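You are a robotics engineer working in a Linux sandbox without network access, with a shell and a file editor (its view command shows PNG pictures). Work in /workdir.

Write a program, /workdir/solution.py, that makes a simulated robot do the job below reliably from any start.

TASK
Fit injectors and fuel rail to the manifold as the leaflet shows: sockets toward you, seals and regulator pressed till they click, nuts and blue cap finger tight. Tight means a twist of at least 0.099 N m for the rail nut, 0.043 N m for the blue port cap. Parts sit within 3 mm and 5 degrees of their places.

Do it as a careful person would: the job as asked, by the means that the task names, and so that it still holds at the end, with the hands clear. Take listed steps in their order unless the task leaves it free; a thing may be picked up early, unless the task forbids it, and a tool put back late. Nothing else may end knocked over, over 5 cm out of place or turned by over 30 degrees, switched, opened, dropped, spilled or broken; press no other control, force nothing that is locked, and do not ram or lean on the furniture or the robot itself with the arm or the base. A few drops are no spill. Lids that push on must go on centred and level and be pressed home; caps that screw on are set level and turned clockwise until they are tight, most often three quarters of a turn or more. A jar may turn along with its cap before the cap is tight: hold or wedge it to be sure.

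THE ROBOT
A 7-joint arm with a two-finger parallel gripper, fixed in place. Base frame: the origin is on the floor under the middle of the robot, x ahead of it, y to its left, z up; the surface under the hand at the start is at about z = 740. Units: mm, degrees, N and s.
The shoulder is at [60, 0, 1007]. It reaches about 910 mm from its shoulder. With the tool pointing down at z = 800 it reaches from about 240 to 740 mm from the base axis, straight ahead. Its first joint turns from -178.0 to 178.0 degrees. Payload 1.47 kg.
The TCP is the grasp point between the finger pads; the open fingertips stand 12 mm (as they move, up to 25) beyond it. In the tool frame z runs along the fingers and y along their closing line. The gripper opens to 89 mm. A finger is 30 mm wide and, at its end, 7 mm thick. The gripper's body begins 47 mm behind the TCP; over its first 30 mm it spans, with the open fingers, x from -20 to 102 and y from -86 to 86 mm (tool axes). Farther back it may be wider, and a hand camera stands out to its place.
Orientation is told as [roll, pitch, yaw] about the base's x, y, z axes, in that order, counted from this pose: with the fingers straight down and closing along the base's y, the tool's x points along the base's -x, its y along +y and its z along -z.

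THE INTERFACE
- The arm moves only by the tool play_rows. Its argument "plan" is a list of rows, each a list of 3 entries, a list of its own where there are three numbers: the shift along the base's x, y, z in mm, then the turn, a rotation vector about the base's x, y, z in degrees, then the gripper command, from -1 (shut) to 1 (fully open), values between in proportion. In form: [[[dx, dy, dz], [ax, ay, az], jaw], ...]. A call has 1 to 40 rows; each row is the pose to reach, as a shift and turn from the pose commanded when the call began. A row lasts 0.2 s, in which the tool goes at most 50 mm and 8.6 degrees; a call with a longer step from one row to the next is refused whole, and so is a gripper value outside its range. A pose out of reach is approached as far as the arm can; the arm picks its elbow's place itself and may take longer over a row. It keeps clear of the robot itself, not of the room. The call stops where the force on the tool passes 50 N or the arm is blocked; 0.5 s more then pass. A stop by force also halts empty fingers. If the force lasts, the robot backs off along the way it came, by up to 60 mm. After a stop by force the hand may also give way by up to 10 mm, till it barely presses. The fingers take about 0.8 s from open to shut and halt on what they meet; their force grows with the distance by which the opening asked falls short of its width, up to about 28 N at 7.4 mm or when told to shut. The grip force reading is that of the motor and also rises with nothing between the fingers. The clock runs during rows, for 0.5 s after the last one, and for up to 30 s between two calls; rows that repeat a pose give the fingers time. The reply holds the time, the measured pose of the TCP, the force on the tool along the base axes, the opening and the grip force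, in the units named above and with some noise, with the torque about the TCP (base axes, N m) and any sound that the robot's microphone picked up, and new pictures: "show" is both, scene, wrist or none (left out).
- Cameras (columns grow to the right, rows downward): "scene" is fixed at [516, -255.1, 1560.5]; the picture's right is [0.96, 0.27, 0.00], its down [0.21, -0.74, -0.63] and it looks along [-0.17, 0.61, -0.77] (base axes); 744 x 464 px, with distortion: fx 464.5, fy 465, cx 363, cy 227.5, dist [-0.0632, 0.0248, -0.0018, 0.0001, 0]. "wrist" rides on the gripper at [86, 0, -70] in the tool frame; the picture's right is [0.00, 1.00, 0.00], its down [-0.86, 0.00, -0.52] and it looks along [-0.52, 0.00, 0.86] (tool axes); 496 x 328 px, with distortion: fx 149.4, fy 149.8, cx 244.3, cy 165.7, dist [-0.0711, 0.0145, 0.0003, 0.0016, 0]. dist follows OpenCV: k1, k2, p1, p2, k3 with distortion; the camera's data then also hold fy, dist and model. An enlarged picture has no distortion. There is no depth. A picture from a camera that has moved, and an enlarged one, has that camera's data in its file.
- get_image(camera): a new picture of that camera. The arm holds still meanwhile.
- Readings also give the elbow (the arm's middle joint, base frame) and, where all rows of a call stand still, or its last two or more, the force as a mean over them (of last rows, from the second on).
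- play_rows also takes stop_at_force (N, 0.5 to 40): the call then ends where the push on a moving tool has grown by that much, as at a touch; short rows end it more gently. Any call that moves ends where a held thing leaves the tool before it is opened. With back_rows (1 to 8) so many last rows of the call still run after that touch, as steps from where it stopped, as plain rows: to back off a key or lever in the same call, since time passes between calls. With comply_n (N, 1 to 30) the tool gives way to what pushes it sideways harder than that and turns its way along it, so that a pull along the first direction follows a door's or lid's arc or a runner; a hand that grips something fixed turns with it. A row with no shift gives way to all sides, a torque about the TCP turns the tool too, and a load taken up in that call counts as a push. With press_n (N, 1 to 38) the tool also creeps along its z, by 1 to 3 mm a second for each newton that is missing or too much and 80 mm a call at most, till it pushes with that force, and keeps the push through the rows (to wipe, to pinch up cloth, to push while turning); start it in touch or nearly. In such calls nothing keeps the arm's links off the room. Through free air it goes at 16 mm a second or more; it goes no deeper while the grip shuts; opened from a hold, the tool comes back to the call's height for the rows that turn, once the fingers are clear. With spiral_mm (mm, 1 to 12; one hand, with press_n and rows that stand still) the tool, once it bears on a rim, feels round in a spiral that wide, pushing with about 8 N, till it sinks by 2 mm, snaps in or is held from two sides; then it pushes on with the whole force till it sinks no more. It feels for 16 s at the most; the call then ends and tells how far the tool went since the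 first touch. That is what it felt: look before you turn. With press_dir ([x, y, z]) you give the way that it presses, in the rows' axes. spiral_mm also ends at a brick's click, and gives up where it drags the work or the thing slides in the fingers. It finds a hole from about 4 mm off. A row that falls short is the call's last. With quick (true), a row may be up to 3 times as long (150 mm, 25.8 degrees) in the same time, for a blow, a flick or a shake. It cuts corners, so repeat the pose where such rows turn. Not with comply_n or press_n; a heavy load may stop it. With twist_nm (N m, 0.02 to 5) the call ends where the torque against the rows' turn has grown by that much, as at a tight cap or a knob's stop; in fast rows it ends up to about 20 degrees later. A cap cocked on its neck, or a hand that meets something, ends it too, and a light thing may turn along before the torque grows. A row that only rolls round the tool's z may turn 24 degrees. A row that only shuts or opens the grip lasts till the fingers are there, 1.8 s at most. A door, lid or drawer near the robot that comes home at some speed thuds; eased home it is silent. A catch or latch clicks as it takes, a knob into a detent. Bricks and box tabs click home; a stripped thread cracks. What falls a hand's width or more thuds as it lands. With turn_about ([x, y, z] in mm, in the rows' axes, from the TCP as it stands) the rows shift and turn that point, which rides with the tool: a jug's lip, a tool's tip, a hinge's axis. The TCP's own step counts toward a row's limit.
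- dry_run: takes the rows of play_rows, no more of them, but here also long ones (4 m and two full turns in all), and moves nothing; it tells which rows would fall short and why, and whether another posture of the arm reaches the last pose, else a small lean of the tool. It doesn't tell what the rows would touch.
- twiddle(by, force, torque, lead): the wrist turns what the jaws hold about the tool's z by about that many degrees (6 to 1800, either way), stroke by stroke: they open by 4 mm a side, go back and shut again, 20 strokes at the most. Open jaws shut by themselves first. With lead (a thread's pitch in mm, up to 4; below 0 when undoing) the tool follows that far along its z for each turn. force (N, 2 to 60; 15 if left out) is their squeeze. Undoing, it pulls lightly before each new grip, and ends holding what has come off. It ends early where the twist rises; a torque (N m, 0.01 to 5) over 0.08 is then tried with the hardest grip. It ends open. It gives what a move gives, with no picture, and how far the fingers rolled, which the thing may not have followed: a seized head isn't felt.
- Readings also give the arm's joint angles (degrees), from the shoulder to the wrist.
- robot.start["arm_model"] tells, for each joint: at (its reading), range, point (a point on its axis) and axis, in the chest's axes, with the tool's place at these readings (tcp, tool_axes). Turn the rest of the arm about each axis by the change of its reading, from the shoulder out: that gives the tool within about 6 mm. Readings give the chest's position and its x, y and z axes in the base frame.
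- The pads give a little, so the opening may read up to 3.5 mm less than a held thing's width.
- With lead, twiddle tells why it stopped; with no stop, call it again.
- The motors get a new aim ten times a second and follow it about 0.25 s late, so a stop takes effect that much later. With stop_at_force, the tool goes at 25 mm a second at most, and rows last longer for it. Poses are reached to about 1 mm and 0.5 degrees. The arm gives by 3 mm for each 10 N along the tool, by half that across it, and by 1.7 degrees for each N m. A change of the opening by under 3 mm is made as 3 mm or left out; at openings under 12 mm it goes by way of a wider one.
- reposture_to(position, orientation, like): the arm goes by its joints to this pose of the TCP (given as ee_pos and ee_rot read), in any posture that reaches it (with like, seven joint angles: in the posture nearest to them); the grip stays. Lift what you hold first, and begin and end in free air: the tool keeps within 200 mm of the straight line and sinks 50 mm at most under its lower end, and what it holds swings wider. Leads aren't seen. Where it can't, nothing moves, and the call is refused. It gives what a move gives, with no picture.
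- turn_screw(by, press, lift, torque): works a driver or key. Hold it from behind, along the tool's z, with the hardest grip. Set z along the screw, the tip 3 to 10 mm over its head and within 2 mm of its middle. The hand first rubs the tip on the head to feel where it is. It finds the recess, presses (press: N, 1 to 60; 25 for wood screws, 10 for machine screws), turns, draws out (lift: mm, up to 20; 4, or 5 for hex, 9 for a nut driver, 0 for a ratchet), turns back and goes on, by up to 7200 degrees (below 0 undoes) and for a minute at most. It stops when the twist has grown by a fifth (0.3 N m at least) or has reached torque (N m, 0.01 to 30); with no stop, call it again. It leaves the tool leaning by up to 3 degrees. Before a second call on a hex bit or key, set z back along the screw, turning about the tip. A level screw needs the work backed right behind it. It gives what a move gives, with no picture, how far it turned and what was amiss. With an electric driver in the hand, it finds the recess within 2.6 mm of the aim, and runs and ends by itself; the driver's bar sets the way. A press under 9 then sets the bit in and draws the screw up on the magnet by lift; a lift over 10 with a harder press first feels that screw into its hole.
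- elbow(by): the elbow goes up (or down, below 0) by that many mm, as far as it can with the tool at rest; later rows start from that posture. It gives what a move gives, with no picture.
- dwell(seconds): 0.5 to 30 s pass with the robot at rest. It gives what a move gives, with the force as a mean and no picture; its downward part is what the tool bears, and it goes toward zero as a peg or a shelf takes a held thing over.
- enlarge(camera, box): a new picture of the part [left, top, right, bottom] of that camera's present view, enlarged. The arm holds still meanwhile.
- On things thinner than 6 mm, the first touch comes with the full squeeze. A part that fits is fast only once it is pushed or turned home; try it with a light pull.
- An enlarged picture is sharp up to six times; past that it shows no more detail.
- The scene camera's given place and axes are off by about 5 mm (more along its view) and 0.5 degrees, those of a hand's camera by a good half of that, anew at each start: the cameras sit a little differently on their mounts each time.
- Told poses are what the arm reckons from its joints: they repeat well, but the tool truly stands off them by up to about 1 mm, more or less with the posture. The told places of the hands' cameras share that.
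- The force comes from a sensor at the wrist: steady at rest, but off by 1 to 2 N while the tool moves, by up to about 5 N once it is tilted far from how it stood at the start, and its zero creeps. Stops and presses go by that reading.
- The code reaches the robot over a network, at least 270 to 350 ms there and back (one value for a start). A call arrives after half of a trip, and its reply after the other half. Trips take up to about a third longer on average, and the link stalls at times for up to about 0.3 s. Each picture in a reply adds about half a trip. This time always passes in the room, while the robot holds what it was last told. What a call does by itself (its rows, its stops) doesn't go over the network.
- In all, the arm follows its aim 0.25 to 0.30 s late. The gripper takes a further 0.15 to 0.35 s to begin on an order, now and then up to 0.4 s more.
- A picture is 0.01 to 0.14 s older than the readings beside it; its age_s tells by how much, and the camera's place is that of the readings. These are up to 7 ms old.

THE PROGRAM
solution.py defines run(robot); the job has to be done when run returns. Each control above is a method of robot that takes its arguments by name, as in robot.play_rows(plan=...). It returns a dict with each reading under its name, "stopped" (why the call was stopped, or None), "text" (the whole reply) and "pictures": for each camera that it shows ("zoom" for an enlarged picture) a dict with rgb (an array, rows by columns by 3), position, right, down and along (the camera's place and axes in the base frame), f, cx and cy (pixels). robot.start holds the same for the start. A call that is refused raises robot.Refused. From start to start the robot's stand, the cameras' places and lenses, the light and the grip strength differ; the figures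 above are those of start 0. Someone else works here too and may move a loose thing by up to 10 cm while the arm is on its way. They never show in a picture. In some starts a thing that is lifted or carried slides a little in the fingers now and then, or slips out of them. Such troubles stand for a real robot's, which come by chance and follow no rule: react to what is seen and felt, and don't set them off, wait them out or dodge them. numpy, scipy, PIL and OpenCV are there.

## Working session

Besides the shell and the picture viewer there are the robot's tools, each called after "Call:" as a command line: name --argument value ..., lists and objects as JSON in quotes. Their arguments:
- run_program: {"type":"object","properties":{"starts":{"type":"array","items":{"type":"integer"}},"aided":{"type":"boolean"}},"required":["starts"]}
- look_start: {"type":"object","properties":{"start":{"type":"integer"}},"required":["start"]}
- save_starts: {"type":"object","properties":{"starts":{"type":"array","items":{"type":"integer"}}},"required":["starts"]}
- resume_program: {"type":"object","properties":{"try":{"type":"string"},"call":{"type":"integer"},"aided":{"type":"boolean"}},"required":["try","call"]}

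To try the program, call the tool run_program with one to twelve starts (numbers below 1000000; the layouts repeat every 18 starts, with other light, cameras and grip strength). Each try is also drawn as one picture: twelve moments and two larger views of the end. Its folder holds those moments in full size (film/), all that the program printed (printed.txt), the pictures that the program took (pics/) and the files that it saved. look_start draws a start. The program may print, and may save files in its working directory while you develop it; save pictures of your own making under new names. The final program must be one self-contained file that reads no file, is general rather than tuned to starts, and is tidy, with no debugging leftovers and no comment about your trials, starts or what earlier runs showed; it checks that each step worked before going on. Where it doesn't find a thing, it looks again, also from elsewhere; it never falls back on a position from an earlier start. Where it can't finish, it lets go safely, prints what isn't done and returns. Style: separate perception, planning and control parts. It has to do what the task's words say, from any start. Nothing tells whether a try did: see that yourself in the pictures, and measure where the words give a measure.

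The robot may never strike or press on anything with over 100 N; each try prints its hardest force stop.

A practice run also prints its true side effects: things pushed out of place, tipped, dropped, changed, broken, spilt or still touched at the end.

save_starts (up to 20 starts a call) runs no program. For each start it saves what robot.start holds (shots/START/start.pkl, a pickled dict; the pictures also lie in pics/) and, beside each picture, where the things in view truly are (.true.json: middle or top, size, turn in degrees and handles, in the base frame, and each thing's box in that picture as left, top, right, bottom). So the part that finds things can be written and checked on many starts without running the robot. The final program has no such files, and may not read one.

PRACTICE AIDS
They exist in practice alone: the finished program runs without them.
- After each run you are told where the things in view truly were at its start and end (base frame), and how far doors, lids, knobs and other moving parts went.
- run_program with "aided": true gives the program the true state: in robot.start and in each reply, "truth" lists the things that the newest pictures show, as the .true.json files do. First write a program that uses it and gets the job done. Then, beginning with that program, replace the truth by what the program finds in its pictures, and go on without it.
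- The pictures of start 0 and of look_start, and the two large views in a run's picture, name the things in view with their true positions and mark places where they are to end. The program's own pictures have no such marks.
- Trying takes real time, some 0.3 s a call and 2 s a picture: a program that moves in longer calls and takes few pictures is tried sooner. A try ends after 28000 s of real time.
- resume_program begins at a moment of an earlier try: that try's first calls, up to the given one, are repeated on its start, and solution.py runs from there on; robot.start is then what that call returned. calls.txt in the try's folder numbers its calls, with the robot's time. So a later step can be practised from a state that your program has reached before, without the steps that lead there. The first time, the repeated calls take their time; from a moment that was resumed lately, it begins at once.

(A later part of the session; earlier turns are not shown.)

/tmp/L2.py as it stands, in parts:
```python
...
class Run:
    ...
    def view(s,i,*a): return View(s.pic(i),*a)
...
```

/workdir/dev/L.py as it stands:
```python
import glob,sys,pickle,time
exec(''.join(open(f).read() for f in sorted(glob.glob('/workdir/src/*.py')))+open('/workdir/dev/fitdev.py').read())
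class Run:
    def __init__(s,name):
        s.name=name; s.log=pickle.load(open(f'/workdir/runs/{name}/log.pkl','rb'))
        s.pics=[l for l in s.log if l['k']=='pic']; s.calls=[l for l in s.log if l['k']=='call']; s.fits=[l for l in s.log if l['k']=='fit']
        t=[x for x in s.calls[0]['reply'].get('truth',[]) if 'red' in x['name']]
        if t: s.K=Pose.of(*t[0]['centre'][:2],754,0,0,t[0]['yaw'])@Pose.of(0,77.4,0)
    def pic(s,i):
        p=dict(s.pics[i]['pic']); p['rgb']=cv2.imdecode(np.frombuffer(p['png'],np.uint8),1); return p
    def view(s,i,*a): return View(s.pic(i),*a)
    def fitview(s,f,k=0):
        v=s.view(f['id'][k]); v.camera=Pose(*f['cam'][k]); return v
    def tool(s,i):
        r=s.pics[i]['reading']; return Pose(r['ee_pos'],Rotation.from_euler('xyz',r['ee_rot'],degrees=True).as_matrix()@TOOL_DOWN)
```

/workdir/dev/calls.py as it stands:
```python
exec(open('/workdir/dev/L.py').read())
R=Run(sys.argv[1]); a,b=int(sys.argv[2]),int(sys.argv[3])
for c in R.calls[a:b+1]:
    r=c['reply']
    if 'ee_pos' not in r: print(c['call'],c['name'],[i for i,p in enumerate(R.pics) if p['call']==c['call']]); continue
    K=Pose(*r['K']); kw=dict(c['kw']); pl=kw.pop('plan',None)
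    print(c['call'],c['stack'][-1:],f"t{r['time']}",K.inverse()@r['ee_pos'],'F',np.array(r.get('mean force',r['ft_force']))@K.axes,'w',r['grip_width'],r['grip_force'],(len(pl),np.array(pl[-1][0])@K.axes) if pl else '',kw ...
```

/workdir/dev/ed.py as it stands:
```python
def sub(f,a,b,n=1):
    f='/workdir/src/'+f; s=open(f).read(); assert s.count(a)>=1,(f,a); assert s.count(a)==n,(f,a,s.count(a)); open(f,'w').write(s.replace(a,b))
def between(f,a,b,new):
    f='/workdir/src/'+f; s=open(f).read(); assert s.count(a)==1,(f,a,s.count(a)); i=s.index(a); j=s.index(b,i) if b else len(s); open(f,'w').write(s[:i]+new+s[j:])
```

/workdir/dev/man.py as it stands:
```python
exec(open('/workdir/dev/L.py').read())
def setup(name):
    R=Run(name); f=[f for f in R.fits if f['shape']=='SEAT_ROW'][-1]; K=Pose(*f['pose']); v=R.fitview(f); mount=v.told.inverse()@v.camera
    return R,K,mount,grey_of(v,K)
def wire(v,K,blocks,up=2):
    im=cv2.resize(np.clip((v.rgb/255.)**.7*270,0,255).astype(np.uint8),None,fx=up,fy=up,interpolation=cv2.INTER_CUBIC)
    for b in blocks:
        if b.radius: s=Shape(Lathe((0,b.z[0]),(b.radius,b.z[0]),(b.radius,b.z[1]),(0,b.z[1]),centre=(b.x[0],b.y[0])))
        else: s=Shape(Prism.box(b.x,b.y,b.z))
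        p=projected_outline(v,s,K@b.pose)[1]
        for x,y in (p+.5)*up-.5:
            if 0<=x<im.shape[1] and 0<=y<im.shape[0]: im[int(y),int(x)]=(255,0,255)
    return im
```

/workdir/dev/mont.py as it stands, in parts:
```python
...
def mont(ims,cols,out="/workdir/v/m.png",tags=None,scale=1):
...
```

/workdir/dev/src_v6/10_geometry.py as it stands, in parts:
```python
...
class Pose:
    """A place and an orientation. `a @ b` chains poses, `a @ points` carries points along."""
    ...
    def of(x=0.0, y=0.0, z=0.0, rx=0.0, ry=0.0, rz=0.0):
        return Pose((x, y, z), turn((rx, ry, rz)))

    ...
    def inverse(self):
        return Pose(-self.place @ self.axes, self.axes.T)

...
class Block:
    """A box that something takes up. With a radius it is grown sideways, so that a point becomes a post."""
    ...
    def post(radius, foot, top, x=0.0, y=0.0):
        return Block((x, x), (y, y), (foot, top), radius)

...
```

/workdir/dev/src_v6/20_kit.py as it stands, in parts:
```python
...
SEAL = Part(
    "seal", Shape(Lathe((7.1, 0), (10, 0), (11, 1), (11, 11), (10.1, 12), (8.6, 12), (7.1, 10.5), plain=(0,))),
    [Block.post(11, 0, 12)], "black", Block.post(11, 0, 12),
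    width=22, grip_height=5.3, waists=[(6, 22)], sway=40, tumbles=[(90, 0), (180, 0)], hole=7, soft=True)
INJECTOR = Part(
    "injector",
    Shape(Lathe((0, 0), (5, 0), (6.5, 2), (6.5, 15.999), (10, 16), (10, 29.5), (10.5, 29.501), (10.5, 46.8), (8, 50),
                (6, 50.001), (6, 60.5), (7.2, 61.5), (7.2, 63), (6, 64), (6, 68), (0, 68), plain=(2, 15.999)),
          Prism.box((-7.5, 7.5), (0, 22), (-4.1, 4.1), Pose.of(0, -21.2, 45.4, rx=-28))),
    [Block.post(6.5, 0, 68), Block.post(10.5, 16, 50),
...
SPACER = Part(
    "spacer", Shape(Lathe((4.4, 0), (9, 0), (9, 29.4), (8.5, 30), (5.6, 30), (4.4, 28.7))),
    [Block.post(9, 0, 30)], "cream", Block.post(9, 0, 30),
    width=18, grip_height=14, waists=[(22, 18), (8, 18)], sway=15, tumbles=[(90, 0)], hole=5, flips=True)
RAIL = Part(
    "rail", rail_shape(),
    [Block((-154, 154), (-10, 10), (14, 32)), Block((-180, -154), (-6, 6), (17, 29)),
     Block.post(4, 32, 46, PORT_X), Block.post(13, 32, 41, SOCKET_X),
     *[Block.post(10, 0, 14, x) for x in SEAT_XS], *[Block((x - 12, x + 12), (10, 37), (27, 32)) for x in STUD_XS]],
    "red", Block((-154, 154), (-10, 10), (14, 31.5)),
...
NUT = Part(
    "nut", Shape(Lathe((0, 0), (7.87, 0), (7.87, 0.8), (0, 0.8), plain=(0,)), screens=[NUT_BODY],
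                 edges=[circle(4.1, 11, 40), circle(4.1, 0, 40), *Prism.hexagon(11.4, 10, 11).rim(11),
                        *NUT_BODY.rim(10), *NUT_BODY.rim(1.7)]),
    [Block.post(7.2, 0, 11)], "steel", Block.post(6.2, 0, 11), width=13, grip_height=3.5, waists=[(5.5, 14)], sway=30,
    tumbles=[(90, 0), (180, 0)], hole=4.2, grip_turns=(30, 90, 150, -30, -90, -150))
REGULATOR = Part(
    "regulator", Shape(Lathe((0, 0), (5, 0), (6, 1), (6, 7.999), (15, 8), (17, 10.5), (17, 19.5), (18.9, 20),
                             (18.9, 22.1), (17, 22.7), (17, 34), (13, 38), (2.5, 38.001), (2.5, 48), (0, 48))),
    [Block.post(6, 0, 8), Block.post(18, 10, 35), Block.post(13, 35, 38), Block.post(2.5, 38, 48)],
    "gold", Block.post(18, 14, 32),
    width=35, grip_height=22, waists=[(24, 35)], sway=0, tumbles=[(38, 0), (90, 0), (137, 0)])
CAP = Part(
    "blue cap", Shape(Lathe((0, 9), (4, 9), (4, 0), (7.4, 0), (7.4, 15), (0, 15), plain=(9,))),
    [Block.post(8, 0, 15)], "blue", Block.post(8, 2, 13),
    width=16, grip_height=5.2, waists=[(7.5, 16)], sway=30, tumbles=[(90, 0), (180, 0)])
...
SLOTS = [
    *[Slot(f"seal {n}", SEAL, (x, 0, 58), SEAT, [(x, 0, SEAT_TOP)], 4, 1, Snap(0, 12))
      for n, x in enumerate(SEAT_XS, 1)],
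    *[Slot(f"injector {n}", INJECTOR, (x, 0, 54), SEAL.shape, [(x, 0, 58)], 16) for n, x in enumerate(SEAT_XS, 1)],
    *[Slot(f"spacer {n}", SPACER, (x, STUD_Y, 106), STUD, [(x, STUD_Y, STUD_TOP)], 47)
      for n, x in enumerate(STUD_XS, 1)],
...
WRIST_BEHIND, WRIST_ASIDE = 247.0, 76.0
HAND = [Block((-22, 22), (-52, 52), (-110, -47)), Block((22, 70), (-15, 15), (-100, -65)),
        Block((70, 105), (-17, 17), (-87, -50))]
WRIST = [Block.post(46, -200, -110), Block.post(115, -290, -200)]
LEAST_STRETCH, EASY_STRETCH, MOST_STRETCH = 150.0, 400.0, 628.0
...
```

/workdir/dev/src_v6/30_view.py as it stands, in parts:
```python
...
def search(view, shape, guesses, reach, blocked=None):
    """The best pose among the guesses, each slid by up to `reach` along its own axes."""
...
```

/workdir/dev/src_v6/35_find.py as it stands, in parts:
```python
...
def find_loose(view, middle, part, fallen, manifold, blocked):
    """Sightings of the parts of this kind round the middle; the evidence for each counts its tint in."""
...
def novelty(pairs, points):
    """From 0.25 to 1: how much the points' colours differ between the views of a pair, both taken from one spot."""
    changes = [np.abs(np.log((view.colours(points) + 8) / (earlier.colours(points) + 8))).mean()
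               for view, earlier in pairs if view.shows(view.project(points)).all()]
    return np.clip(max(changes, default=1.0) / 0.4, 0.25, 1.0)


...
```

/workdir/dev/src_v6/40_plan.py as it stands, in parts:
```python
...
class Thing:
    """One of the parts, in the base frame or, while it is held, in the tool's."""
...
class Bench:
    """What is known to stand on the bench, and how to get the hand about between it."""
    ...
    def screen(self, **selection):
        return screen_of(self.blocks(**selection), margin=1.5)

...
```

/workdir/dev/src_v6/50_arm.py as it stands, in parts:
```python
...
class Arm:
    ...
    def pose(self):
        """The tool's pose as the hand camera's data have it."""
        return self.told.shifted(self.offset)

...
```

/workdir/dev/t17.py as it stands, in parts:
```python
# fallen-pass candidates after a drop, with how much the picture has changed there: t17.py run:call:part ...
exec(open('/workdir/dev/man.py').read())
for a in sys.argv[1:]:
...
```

View /workdir/v/m.png

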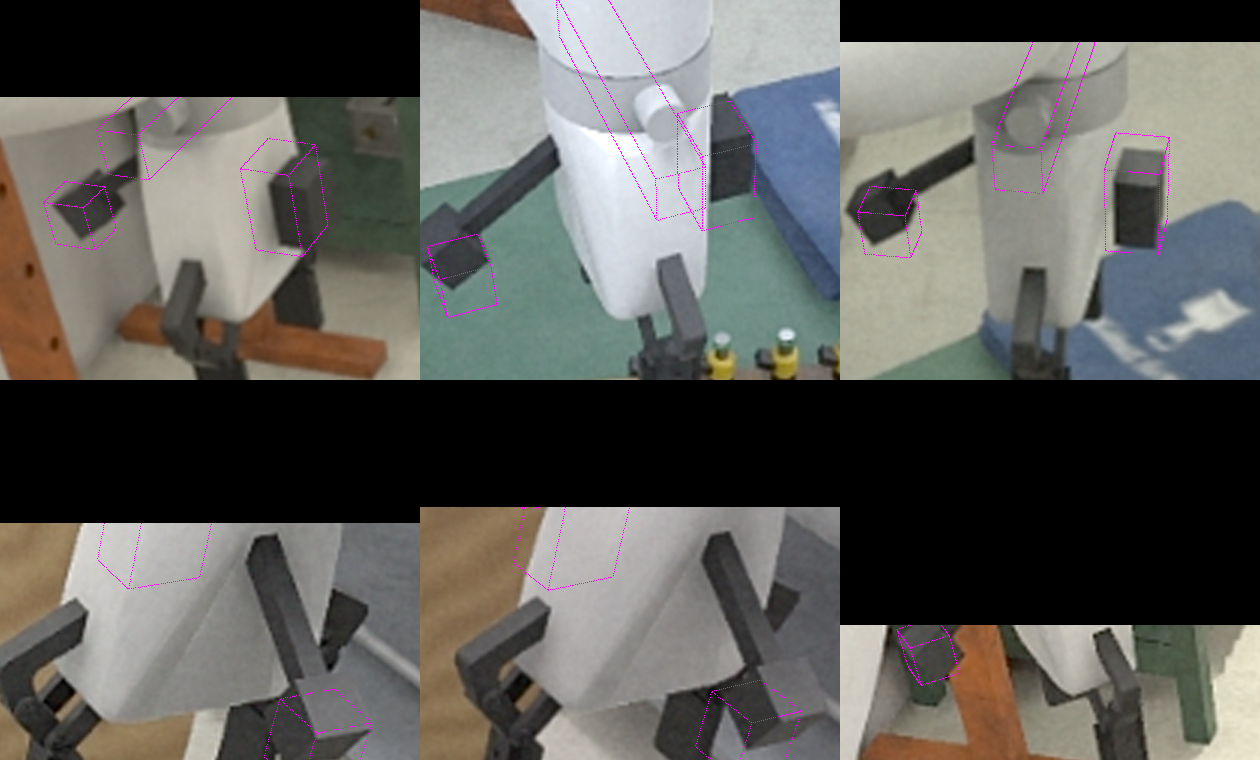

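```bash
cd /workdir; cat > /tmp/e.py <<'E'
import sys; sys.path.insert(0,'/workdir/dev')
from ed import *
sub('20_kit.py','''HAND = [Block((-22, 22), (-52, 52), (-110, -47)), Block((22, 70), (-15, 15), (-100, -65)),
        Block((70, 105), (-17, 17), (-87, -50))]
WRIST = [Block.post(46, -200, -110), Block.post(115, -290, -200)]''','''HAND = [Block((-22, 22), (-52, 52), (-80, -47)), Block((-32, 32), (-52, 52), (-110, -80)),
        Block((22, 70), (-8, 8), (-135, -85)), Block((70, 105), (-17, 17), (-95, -50)),
        Block((-59, -32), (-16, 16), (-125, -79))]
WRIST = [Block.post(46, -200, -110), Block((-12, 12), (-64, -46), (-180, -150)), Block.post(115, -290, -200)]''')
E
python /tmp/e.py; grep -n "survey" runs/027_start49/trace.txt | sed -n '4,12p' | cut -c1-260; cat > dev/t18.py <<'E'
# survey candidates at a call: t18.py run:call:part ...
exec(open('/workdir/dev/man.py').read())
for a in sys.argv[1:]:
    n,call,name=a.split(':'); R,K,mount,grey=setup(n); B=Bench(K); part=[p for p in B.wanted if name in p.name][0]
    ORDER=[SEAL,INJECTOR,SPACER,RAIL,NUT,REGULATOR,CAP]
    B.fitted={s:Thing(s.part,K@Pose(s.home),s) for s in SLOTS if ORDER.index(s.part)<ORDER.index(part)}
    blocked=B.screen()
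    sv=[i for i,p in enumerate(R.pics) if 'survey' in p['stack']]; first=[R.view(i,mount,grey) for i in sv[:3]]
    ids=[i for i in sv if R.pics[i]['call']>=int(call)][:3]; views=[R.view(i,mount,grey) for i in ids]; pairs=list(zip(views,first))
    truth=[np.array(x['centre'],float) for c in R.calls[R.pics[ids[0]]['call']-1:R.pics[ids[-1]]['call']+1] for x in c['reply'].get('truth') or [] if name in x['name']]
    out=[]
    for v,x in zip(views,(230,0,-230)):
      for fallen in (False,True):
        for s in find_loose(v,K@Pose.of(x,0),part,fallen,K,blocked):
            t=Thing(part,s.pose); nv=novelty(pairs,t.skin)
            out.append((s.evidence*(nv if fallen else 1),f"{'T' if truth and min(np.linalg.norm(t.middle-c) for c in truth)<14 else 'x'}{(K.inverse()@t.middle).round().astype(int)}l{t.pose.lean:.0f} e{s.evidence:.0f} n{nv:.2f} s{s.support:.2f}".replace('  ',' ')))
    print(a,ids,*[o[1] for o in sorted(out,reverse=True)[:9]],sep='; ',flush=True)
E
python dev/t18.py 027_start49:458:nut 027_start49:479:nut 027_start50:894:nut 027_start47:496:rail
```

```text
170:[465 1103s] survey () -> None reg[262 75 24] blu[258 -15  8] nut[207  0  6] nut[176 -39  6]
179:[484 1181s] survey () -> None reg[262 75 24] blu[258 -15  8] nut[70 9 40]l90 nut[-25 14 49]l90
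188:[504 1264s] survey () -> None reg[262 75 24] blu[258 -15  8] nut[206  0  6] nut[71 9 39]l90
198:[527 1354s] survey () -> None reg[262 75 24] blu[258 -15  8] nut[207  0  6] nut[67 9 40]l90
206:[542 1424s] survey () -> None reg[262 75 24] blu[258 -15  8] nut[207  0  6] nut[176 -39  6]
215:[560 1511s] survey () -> None reg[262 75 24] blu[258 -15  8] nut[207  0  6] nut[176 -39  6]
236:[601 1648s] survey () RAISED Mishap the arm does not get to its goal
239:[604 1652s] survey () RAISED Mishap the arm does not get to its goal
242:[607 1656s] survey () RAISED Mishap the arm does not get to its goal
027_start49:458:nut; [132, 133, 134]; T[207  0  6]l0 e54 n1.00 s0.49; x[-125  26  54]l90 e49 n1.00 s0.57; x[66 8 39]l90 e64 n0.71 s0.59; x[-67 -22  7]l90 e45 n1.00 s0.48; x[24 18 48]l90 e34 n1.00 s0.68; x[-25 15 49]l90 e33 n1.00 s0.63; x[125 26 53]l90 e29 n1.00 s0.50; T[176 -39  6]l0 e28 n1.00 s0.40; x[-63 -21  6]l0 e25 n1.00 s0.44
027_start49:479:nut; [139, 140, 141]; x[70 9 40]l90 e52 n0.89 s0.58; x[-125  27  54]l90 e42 n1.00 s0.62; x[-25 14 49]l90 e35 n1.00 s0.65; x[24 21 48]l90 e30 n1.00 s0.61; x[124 27 53]l90 e29 n1.00 s0.53; x[159 -29 48]l90 e27 n1.00 s0.52; x[-63 -20  6]l0 e27 n1.00 s0.44; T[207  0  6]l0 e26 n1.00 s0.39; x[ 27 -28 59]l90 e23 n1.00 s0.54
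027_start50:894:nut; [263, 264, 265]; T[208  0  6]l0 e71 n1.00 s0.56; x[-124  27  53]l90 e55 n1.00 s0.54; T[161 -39  7]l90 e48 n0.84 s0.48; x[145 -31 47]l90 e37 n1.00 s0.56; x[-25 13 49]l90 e36 n1.00 s0.64; x[-61 -21  7]l90 e32 n1.00 s0.44; x[126 27 54]l90 e27 n1.00 s0.50; x[-143 -31  45]l90 e26 n1.00 s0.58; T[168 -36  6]l0 e23 n1.00 s0.38
027_start47:496:rail; [148, 149, 150]
```

```bash
cd /workdir; python dev/story.py 027_start47 493 530 | cut -c1-150 | head -8; python dev/story.py 027_start44 157 330 | cut -c1-150 | head -24;  python dev/story.py 027_start45 318 420 | cut -c1-150 | head -14; python dev/story.py 027_start48 459 520 | cut -c1-150 | head -10; python - <<'E'
exec(open('/workdir/dev/L.py').read())
ims=[];tags=[]
for n,call,k,st in (('47',496,1,'survey'),('44',160,0,'examine'),('45',320,1,'examine'),('48',462,1,'survey'),('51',764,1,'survey'),('45',320,1,'survey')):
    R=Run('027_start'+n); i=[i for i,p in enumerate(R.pics) if p['call']>=call and st in p['stack']][k]
    ims.append(np.clip((R.pic(i)['rgb']/255.)**.7*270,0,255).astype(np.uint8)); tags.append(f'{n} {i}')
mont(ims,3,tags=tags)
E
```

```text
493 grasp (rai[0 -91 0]h-0l0,G(p0,w20/32)) -> None rai[-0 0 36]h-179l179 w20 f27
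495 DROPPED rail [-0 -22 177]h-179l179
495 still_holds () -> False rai[-0 0 36]h-179l179 w0 f22
502 survey TRUE rai(-0,-79,43)t0y0 rai(6,-84,26)t91y-5
509 examine (rai[0 0 109]h-0l0) -> None
513 examine (rai[0 0 109]h-0l0) -> None
517 examine (rai[0 0 109]h-0l0) -> None
517 inspect (rail) ! rail does not sit in its place
157 grasp (sea[-207 99 -0]h0l0,G(p0,w22/34)) -> None sea[-0 0 31]h180l180 w19 f2
159 DROPPED seal [-107 70 167]h126l180
160 still_holds () -> False sea[-0 0 31]h180l180 w18 f0
167 survey sea[-94 67 74]l180 nut[-25 -11 48]l90 TRUE sea(-97,68,65)t0y-56
176 examine (sea[-94 67 80]h180l180) -> None
180 examine (sea[-94 67 80]h180l180) -> None
184 examine (sea[-94 67 80]h180l180) -> None
184 track_down (sea[-94 67 80]h180l180,None) ! the seal is not where it was seen
205 survey sea[-104 8 38]l90 TRUE sea(-97,68,65)t0y-56
213 examine (sea[-104 1 38]h88l90) -> None
217 examine (sea[-104 1 38]h88l90) -> None
221 examine (sea[-104 1 38]h88l90) -> None
221 track_down (sea[-104 1 38]h88l90,None) ! the seal is not where it was seen
242 survey sea[-104 67 74]l180 TRUE sea(-97,68,65)t0y-56
250 examine (sea[-103 67 80]h180l180) -> None
254 examine (sea[-103 67 80]h180l180) -> None
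258 examine (sea[-103 67 80]h180l180) -> None
258 track_down (sea[-103 67 80]h180l180,None) ! the seal is not where it was seen
282 survey sea[-67 36 67]l90 TRUE sea(-97,68,65)t0y-56
290 examine (sea[-67 41 67]h-87l90) -> None
294 examine (sea[-67 41 67]h-87l90) -> None
298 examine (sea[-67 41 67]h-87l90) -> None
298 track_down (sea[-67 41 67]h-87l90,None) ! the seal is not where it was seen
319 survey sea[67 36 65]l90 TRUE sea(-97,68,65)t0y-56
319 DROPPED spacer [-46 30 208]h104l179
319 still_holds () -> False spa[-0 -0 38]h-0l179 w0 f22
326 survey TRUE spa(206,51,35)t0y-0 spa(-58,32,57)t27y107
330 examine (spa[-83 26 106]h0l0) -> None
334 examine (spa[-83 26 106]h0l0) -> None
338 examine (spa[-83 26 106]h0l0) -> None
338 inspect (spacer 1) ! spacer 1 does not sit in its place
359 survey spa[ 244 -152 -5]l90 TRUE spa(-58,32,57)t27y107
368 examine (spa[205 99 0]h0l0) -> spa[205 99 -0]h0l0
372 grasp (spa[205 99 -0]h0l0,G(p0,w18/30)) -> None spa[0 0 39]h0l179 w18 f27
379 lower ([-83 26 106]h120l0,47,9) -> -0
385 examine (spa[-83 26 106]h0l0) -> spa[-83 27 106]h0l1
393 examine (spa[229 -156 -5]h16l90) -> None
397 examine (spa[229 -156 -5]h16l90) -> None
459 grasp (nut[206 -0 -0]h-59l0,G(p0,w13/25)) -> None nut[-0 -0 28]h90l179 w12 f27
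461 DROPPED nut [113 19 195]h75l179
461 still_holds () -> False nut[-0 -0 28]h90l179 w0 f20
468 survey TRUE nut(208,-0,26)t0y0 nut(103,25,46)t0y-60
472 examine (nut[84 26 148]h-0l0) -> None
476 examine (nut[84 26 148]h-0l0) -> None
480 examine (nut[84 26 148]h-0l0) -> None
480 track_down (nut[84 26 148]h-0l0) ! the nut is not where it was seen
487 survey nut[-25 18 47]l90 TRUE nut(103,25,46)t0y-60
496 examine (nut[-30 18 47]h-2l90) -> nut[-32 7 7]h-165l90
```

View /workdir/v/m.png

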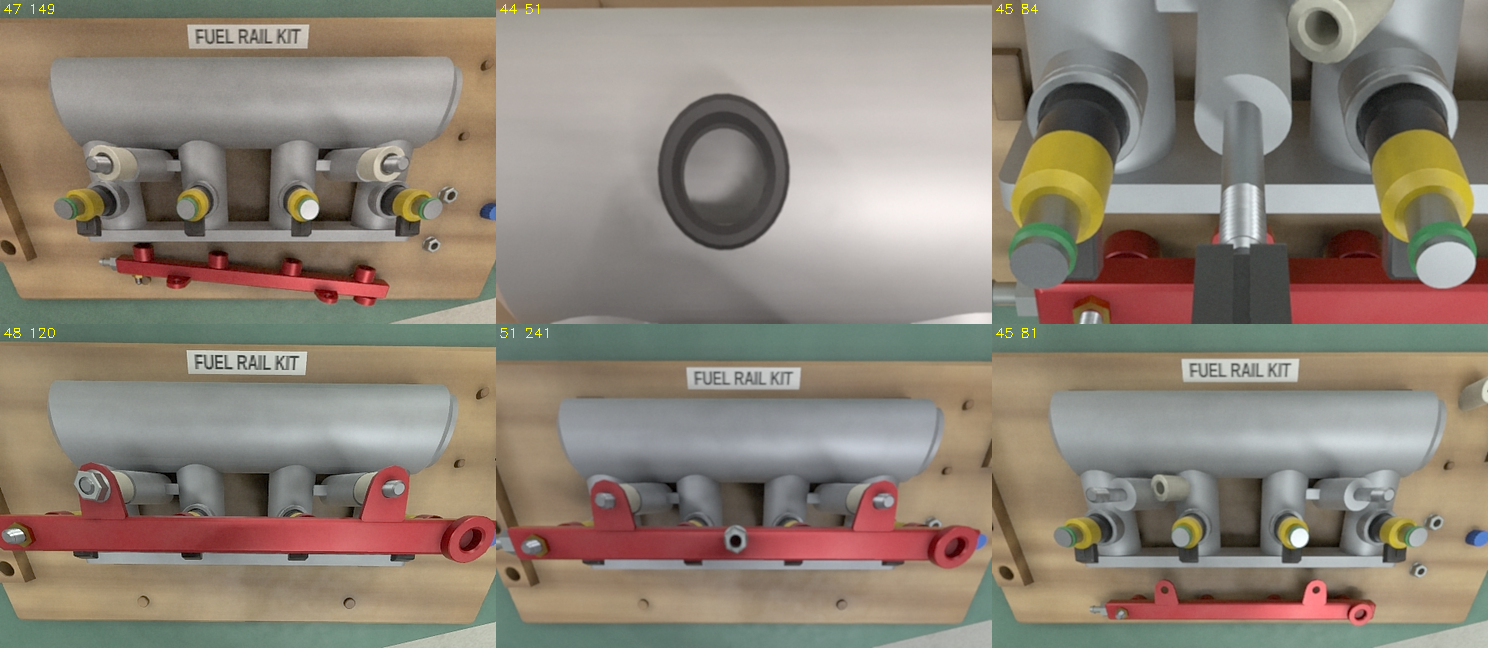

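```bash
cd /workdir; for a in "46 100 560" "47 150 480" "49 150 440" "50 125 800" "51 45 760"; do set -- $a; echo "== $1"; python dev/story.py 027_start$1 $2 $3 | grep -E "DROP|!|put_down|survey" | grep -v "rescue" | sed -E 's/ -> None//; s/\(\) //; s/ TRUE.*(sea|inj|spa|nut|reg|cap|rai)\(/ T \1(/' | cut -c1-120; done
```

```text
== 46
124 DROPPED seal [-188 45 127]h172l180
132 survey sea[-174 48 6] T sea(-173,48,6)t0y-14
407 DROPPED nut [138 -32 193]h1l180
414 survey nut[177 -91 7]l90 T nut(176,-93,6)t90y87
442 !! twiddle [] the twist at the wrist rose to the torque asked for
472 put_down T nut(-322,-195,-9)t0y-121
503 !! twiddle [] the twist at the wrist rose to the torque asked for
520 DROPPED regulator [158 13 210]h72l179
== 47
156 survey sea[-194 48 6] sea[-216 71 6] T sea(-216,72,6)t0y3
169 !! play_rows [] stopped in row 1: the held thing left the tool; the commanded pose is now the measured one
170 grasp (sea[-194 47 -0]h0l0,G(p0,w22/34)) ! the seal does not come up with the hand
177 survey sea[-194 47 6] sea[-216 72 6] T sea(-216,72,6)t0y3
364 DROPPED spacer [187 48 134]h7l180
371 survey spa[172 45 15] T spa(172,45,15)t0y15
427 DROPPED spacer [205 100 119]h0l180
434 survey T spa(205,100,35)t0y0
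== 49
159 !! play_rows [] stopped in row 4: the held thing left the tool; the commanded pose is now the measured one
160 grasp (sea[-207 99 0]h-0l0,G(p16,w22/34)) ! the seal does not come up with the hand
167 survey rai[ -1 -91 23] TRUE 
348 DROPPED spacer [204 99 119]h-0l180
369 survey spa[214 146 1] TRUE 
== 50
132 DROPPED seal [-170 43 143]h165l179
140 survey sea[-182 31 11]l90 T sea(-182,32,11)t90y-62
196 put_down T sea(-359,-117,-8)t180y-45
214 put_down T sea(-358,-109,-3)t90y150
228 put_down T sea(-367,-110,-8)t180y-15
242 put_down T sea(-358,-109,-3)t90y-30
256 put_down T sea(-365,-110,-8)t180y15
270 put_down T sea(-359,-109,-3)t90y-30
284 put_down T sea(-363,-110,-8)t180y45
291 !! play_rows [] stopped in row 1: the held thing left the tool; the commanded pose is now the measured one
299 put_down T sea(-358,-109,-3)t90y-30
313 put_down T sea(-364,-110,-8)t180y75
320 survey sea[-363 -107 -8] T sea(-364,-110,-8)t180y75
338 put_down T sea(-359,-109,3)t85y73
350 track_down (sea[-366 -109 2]h-89l85,None) ! the seal is not where it was seen
357 survey sea[-341 -104 -8] TRUE 
375 put_down T sea(-302,-150,-3)t90y-55
387 track_down (sea[-323 -195 9]h150l89,None) ! the seal is not where it was seen
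410 survey sea[-304 -152 -3]l90 T sea(-302,-150,-3)t90y-55
429 put_down T sea(-244,-182,-8)t0y135
448 put_down T sea(-219,-179,-8)t0y-75
460 track_down (sea[-245 -179 3]h-179l85,None) ! the seal is not where it was seen
474 survey sea[-219 -179 -8] T sea(-219,-179,-8)t0y-75
553 DROPPED injector [-165 0 183]h90l180
560 survey inj[-224 -20 34] T inj(-229,-23,10)t90y23
584 put_down T inj(-156,-181,20)t0y7
699 DROPPED spacer [134 57 181]h35l179
706 survey T spa(197,37,9)t90y-84
718 inspect (spacer 2) ! spacer 2 does not sit in its place
725 survey spa[193 37 15] T spa(197,37,9)t90y-84
745 put_down T spa(-159,-175,1)t180y-107
== 51
52 DROPPED seal [-139 -7 110]h177l179
60 survey T sea(-178,57,6)t0y69
72 inspect (seal 1) ! seal 1 does not sit in its place
79 survey sea[-179 57 6] T sea(-178,57,6)t0y69
298 DROPPED injector [-206 41 169]h90l180
305 survey inj[-61 4 92] T inj(-170,17,18)t85y-159
330 track_down (inj[-60 4 58]h69l0,None) ! the injector is not where it was seen
351 survey inj[-169 11 20]l66 T inj(-170,17,18)t85y-159
371 put_down T inj(-308,-204,3)t90y-140
409 track_down (inj[-331 -156 -2]h2l85,None) ! the injector is not where it was seen
423 survey inj[-309 -204 -4]l90 T inj(-308,-204,3)t90y-140
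442 put_down T inj(-233,-207,-4)t90y69
452 track_down (inj[-239 -179 -13]h-29l0,G(p0,w21/33)) ! the injector is not where it was seen
466 survey inj[-237 -213 -3]l90 T inj(-233,-207,-4)t90y69
486 put_down T inj(-358,-80,-4)t90y173
501 track_down (inj[-360 -109 -13]h-98l1,None) ! the injector is not where it was seen
508 survey inj[-352 -81 -3]l90 T inj(-358,-80,-4)t90y173
528 put_down T inj(-153,-175,-4)t90y-1
547 put_down T inj(-104,-207,-4)t90y120
560 track_down (inj[-160 -174 -13]h-134l0,None) ! the injector is not where it was seen
574 survey inj[-108 -202 -3]l90 T inj(-104,-207,-4)t90y120
593 put_down T inj(-158,-181,20)t0y7
655 DROPPED spacer [149 67 166]h54l179
662 survey spa[218 33 9]l90 T spa(220,33,9)t90y91
697 put_down T spa(-320,-192,1)t180y-165Traceback (most recent call last):
  File "/workdir/dev/story.py", line 22, in <module>
    s='survey '+' '.join(odds)+'  TRUE '+odd(call)
                                         ~~~^^^^^^
  File "/workdir/dev/story.py", line 13, in odd
    if np.linalg.norm(USUAL-p,axis=1).min()>(16 if 'red' in x['name'] else 5) or x.get('tilt',0)>3: seen[(x['name'].split()[-1][:3],*(p/5).round())]=f"{x['name'].split()[-1][:3]}({p[0]:.0f},{p[1]:.0f},{p[2]:.0f})t{x.get('tilt')}y{wrapped(x['yaw']-K.heading):.0f}"
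                                                                                                                                                                                                                                              ~^^^^^^^
KeyError: 'yaw'
```

```bash
cd /workdir; sed -i "s/wrapped(x\['yaw'\]-K.heading)/wrapped(x.get('yaw',0)-K.heading)/" dev/story.py; python dev/story.py 027_start50 176 260 | sed -E 's/ -> None//; s/\(\) //' | cut -c1-140; python dev/story.py 027_start51 352 600 | grep -vE "survey|track_down|examine.*None" | sed -E 's/ -> None//; s/\(\) //' | cut -c1-150
```

```text
186 examine (sea[-177 34 11]h-149l90) -> sea[-187 28 10]h-151l90
190 grasp (sea[-187 28 10]h-151l90,G(p0,w22/34)) sea[-6 -0 22]h-125l89 w18 f1
194 lower ([-360 -114 -5]h90l44,16) -> 0
196 put_down TRUE sea(-360,-109,19)t136y-36 sea(-360,-109,-1)t136y-36 sea(-359,-117,-8)t180y-45
200 examine (sea[-359 -113 -4]h90l44) -> sea[-360 -116 -14]h90l0
204 examine (sea[-360 -116 -14]h90l0) -> sea[-360 -117 -2]h-89l180
208 grasp (sea[-360 -117 -2]h-89l180,G(p-30,w22/34)) sea[6 -0 17]h-116l30 w18 f2
212 lower ([-363 -115 9]h149l90,16) -> -0
214 put_down TRUE sea(-358,-109,29)t90y150 sea(-358,-109,9)t90y150 sea(-358,-109,-3)t90y150
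218 examine (sea[-363 -115 9]h149l89) -> sea[-356 -104 -4]h59l90
222 grasp (sea[-356 -104 -4]h59l90,G(p10,w22/34)) sea[5 0 23]h180l100 w18 f2
226 lower ([-364 -109 -5]h0l43,16) -> -1
228 put_down TRUE sea(-360,-109,19)t137y-20 sea(-360,-109,-2)t137y-20 sea(-367,-110,-8)t180y-15
232 examine (sea[-364 -109 -6]h-0l42) -> sea[-367 -110 -2]h179l180
236 grasp (sea[-367 -110 -2]h179l180,G(p-30,w22/34)) sea[7 -0 17]h-33l30 w17 f4
240 lower ([-363 -115 9]h149l90,16) -> -0
242 put_down TRUE sea(-359,-110,30)t90y-30 sea(-358,-109,9)t90y-30 sea(-358,-109,-3)t90y-30
246 examine (sea[-362 -114 9]h150l89) -> sea[-356 -104 -3]h-120l89
250 grasp (sea[-356 -104 -3]h-120l89,G(p10,w22/34)) sea[6 0 23]h-178l99 w18 f2
254 lower ([-364 -109 -5]h-0l42,16) -> -1
256 put_down TRUE sea(-359,-110,18)t138y19 sea(-359,-110,-2)t138y19 sea(-365,-110,-8)t180y15
260 examine (sea[-364 -109 -6]h-0l41) -> sea[-366 -110 -2]h179l180
359 examine (inj[-161 -19 5]h-165l66) -> inj[-178 48 9]h4l87
364 grasp (inj[-178 48 9]h4l87,G(p0,w55/61)) inj[-7 32 21]h177l92 w50 f27
368 lower ([-330 -157 -2]h1l85,16) -> 0
371 put_down TRUE inj(-320,-194,16)t54y-147 inj(-308,-204,3)t90y-140
376 examine (inj[-264 100 0]h0l0) -> inj[-263 99 1]h0l0
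380 grasp (inj[-263 99 1]h0l0,G(p8,w21/33)) inj[-4 0 60]h90l172 w20 f27
387 lower ([41 0 53]h-0l0,16,9) -> 0
393 examine (inj[41 0 53]h-0l0) -> inj[41 -0 53]h0l0
431 examine (inj[-330 -177 -3]h-139l90) -> inj[-329 -178 -3]h-140l90
436 grasp (inj[-329 -178 -3]h-140l90,G(p60,w20/32)) inj[2 -0 39]h-90l149 w20 f27
440 lower ([-239 -179 -12]h-29l0,16) -> -0
442 put_down TRUE inj(-242,-183,41)t6y-30 inj(-243,-182,21)t6y-30 inj(-239,-221,1)t90y-111 inj(-233,-207,-4)t90y69
474 examine (inj[-268 -201 -3]h70l90) -> inj[-268 -202 -3]h66l90
479 grasp (inj[-268 -202 -3]h66l90,G(p50,w20/32)) inj[5 -0 37]h10l139 w21 f27
484 lower ([-359 -110 -12]h-98l1,16) -> -0
486 put_down TRUE inj(-367,-108,41)t2y-95 inj(-367,-108,21)t2y-95 inj(-368,-110,20)t0y-97 inj(-358,-80,-4)t90y173
516 examine (inj[-356 -114 -3]h173l90) -> inj[-356 -114 -3]h164l91
521 grasp (inj[-356 -114 -3]h164l91,G(p0,w13/25)) inj[2 -0 18]h-82l88 w14 f28
526 lower ([-159 -141 -3]h24l85,16) -> -2
528 put_down TRUE inj(-153,-175,19)t84y40 inj(-154,-174,-2)t83y48 inj(-153,-175,-4)t90y-1
534 examine (inj[-160 -140 -6]h25l85) -> inj[-159 -141 -3]h-4l91
540 grasp (inj[-159 -141 -3]h-4l91,G(p-30,w20/32)) inj[-10 -0 34]h-151l119 w20 f27
545 lower ([-160 -175 -12]h-134l0,16) -> -0
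547 put_down TRUE inj(-165,-170,41)t1y-127 inj(-165,-170,20)t0y-127 inj(-104,-207,-4)t90y120
582 examine (inj[-138 -218 -3]h119l90) -> inj[-138 -218 -3]h126l91
587 grasp (inj[-138 -218 -3]h126l91,G(p40,w14/26)) inj[38 0 60]h161l128 w14 f27
591 lower ([-160 -174 -12]h12l0,16) -> -0
593 put_down TRUE inj(-158,-181,41)t1y7 inj(-158,-181,20)t0y7
598 examine (inj[-160 -174 -13]h12l0) -> inj[-160 -174 -14]h7l0
```

```bash
cd /workdir; python dev/calls.py 027_start47 166 171 | cut -c1-200; python dev/calls.py 027_start47 48 52 | cut -c1-200;  python dev/calls.py 027_start49 157 160 | cut -c1-200; python - <<'E'
exec(open('/workdir/dev/L.py').read())
import os
out=[]
for d in sorted(glob.glob('/workdir/runs/02[457]_start*')):
    for l in open(d+'/trace.txt'):
        m=re.search(r'grasp \(sea.*l0\.0,G\(p(-?\d+).*-> None.* w([\d.]+) f([\d.]+)',l)
        if m: out.append((float(m[2]),float(m[3])))
out=np.array(out); print(len(out),np.histogram(out[:,0],np.arange(13,22,1.))[0],np.percentile(out[:,1],[0,5,25,50,75,95,100]))
E
```

```text
166 ['grasp'] t419.4 [-194.09   48.89  104.61] F [ 0.1  -0.07 -0.46] w 34.0 0.0 (7, array([ 0.1 , -0.05, -0.6 ]))   
167 ['grasp'] t423.5 [-195.14   48.44   31.21] F [ 0.27  0.08 -0.6 ] w 34.0 0.1 (16, array([ -0.12,  -0.09, -74.14])) {'stop_at_force': 5.0}  
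168 ['grasp'] t425.1 [-195.22   48.49   30.51] F [ 0.27  0.03 -0.37] w 14.7 16.2 (1, array([0., 0., 0.]))   
169 ['grasp'] t426.0 [-195.18   48.35   34.51] F [ 0.17 -0.32 -0.4 ] w 19.1 4.1 (5, array([ 0.,  0., 20.])) {'stop_at_force': 15.0} stopped in row 1: the held thing left the too 
170 ['grasp'] t427.6 [-195.06   48.17   34.31] F [ 0.28 -0.26 -0.46] w 33.6 0.1 (1, array([0., 0., 0.]))   
171 ['empty_hand'] t429.7 [-194.75   48.11  105.01] F [ 0.5   0.07 -0.6 ] w 33.6 0.0 (6, array([ 0.  ,  0.  , 70.37]))   
48 ['grasp'] t118.3 [-207.02  -49.86   31.41] F [ 0.45 -0.02 -0.1 ] w 34.0 0.1 (16, array([  0.13,  -0.01, -73.62])) {'stop_at_force': 5.0}  
49 ['grasp'] t120.7 [-206.89  -49.82   31.81] F [ 0.62 -0.27  0.39] w 19.6 3.3 (1, array([0., 0., 0.]))  stopped in row 1: the held thing left the too 
50 ['grasp'] t122.3 [-206.98  -49.77   31.91] F [ 0.38 -0.1  -0.21] w 17.7 4.2 (4, array([0., 0., 0.]))   
51 ['grasp'] t124.2 [-207.02  -49.64   52.31] F [ 0.45 -0.02 -0.2 ] w 17.7 4.0 (5, array([ 0.,  0., 20.])) {'stop_at_force': 15.0}  
52 ['lower'] t127.6 [-126.02    0.46  109.81] F [ 0.58  0.02 -0.3 ] w 21.2 11.1 (9, array([81.06, 50.33, 58.08]))   
157 ['grasp'] t351.8 [-201.93   96.46   32.64] F [ 1.    0.36 -0.2 ] w 34.0 0.1 (17, array([ -0.  ,   0.06, -75.57])) {'stop_at_force': 5.0}  
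158 ['grasp'] t353.5 [-202.08   96.19   33.54] F [1.08 0.17 0.15] w 19.6 2.6 (1, array([0., 0., 0.]))   
159 ['grasp'] t355.1 [-201.88   95.51   48.64] F [1.   0.36 0.2 ] w 18.0 0.1 (5, array([ 0.,  0., 20.])) {'stop_at_force': 15.0} stopped in row 4: the held thing left the too 
160 ['grasp'] t356.8 [-201.88   95.51   48.44] F [0.93 0.22 0.39] w 34.0 0.0 (1, array([0., 0., 0.]))   
103 [ 0  0  0  0  8 53 41  0] [ 1.7   2.    2.3   2.6   3.1   4.28 15.8 ]
```

```bash
cd /workdir; cat > /tmp/h.py <<'E'
exec(open('/workdir/dev/man.py').read())
R,K,mount,grey=setup('027_start44')
ids=[i for i,p in enumerate(R.pics) if 'survey' in p['stack']]
ims=[]
B=eval(sys.argv[1])
for i in (ids[0],ids[2],ids[9],ids[11]):
    v=R.view(i,mount,grey); ims.append(wire(v,K,B,up=2)[:, :] )
im=np.vstack([np.hstack(ims[:2]),np.hstack(ims[2:])]); cv2.imwrite('/workdir/v/m.png',cv2.resize(im,None,fx=.8,fy=.8,interpolation=cv2.INTER_AREA)[...,::-1])
E
python /tmp/h.py "MANIFOLD[1:3]+[Block.post(11,59,71,-97,68)]"
```

```text
(no output)
```

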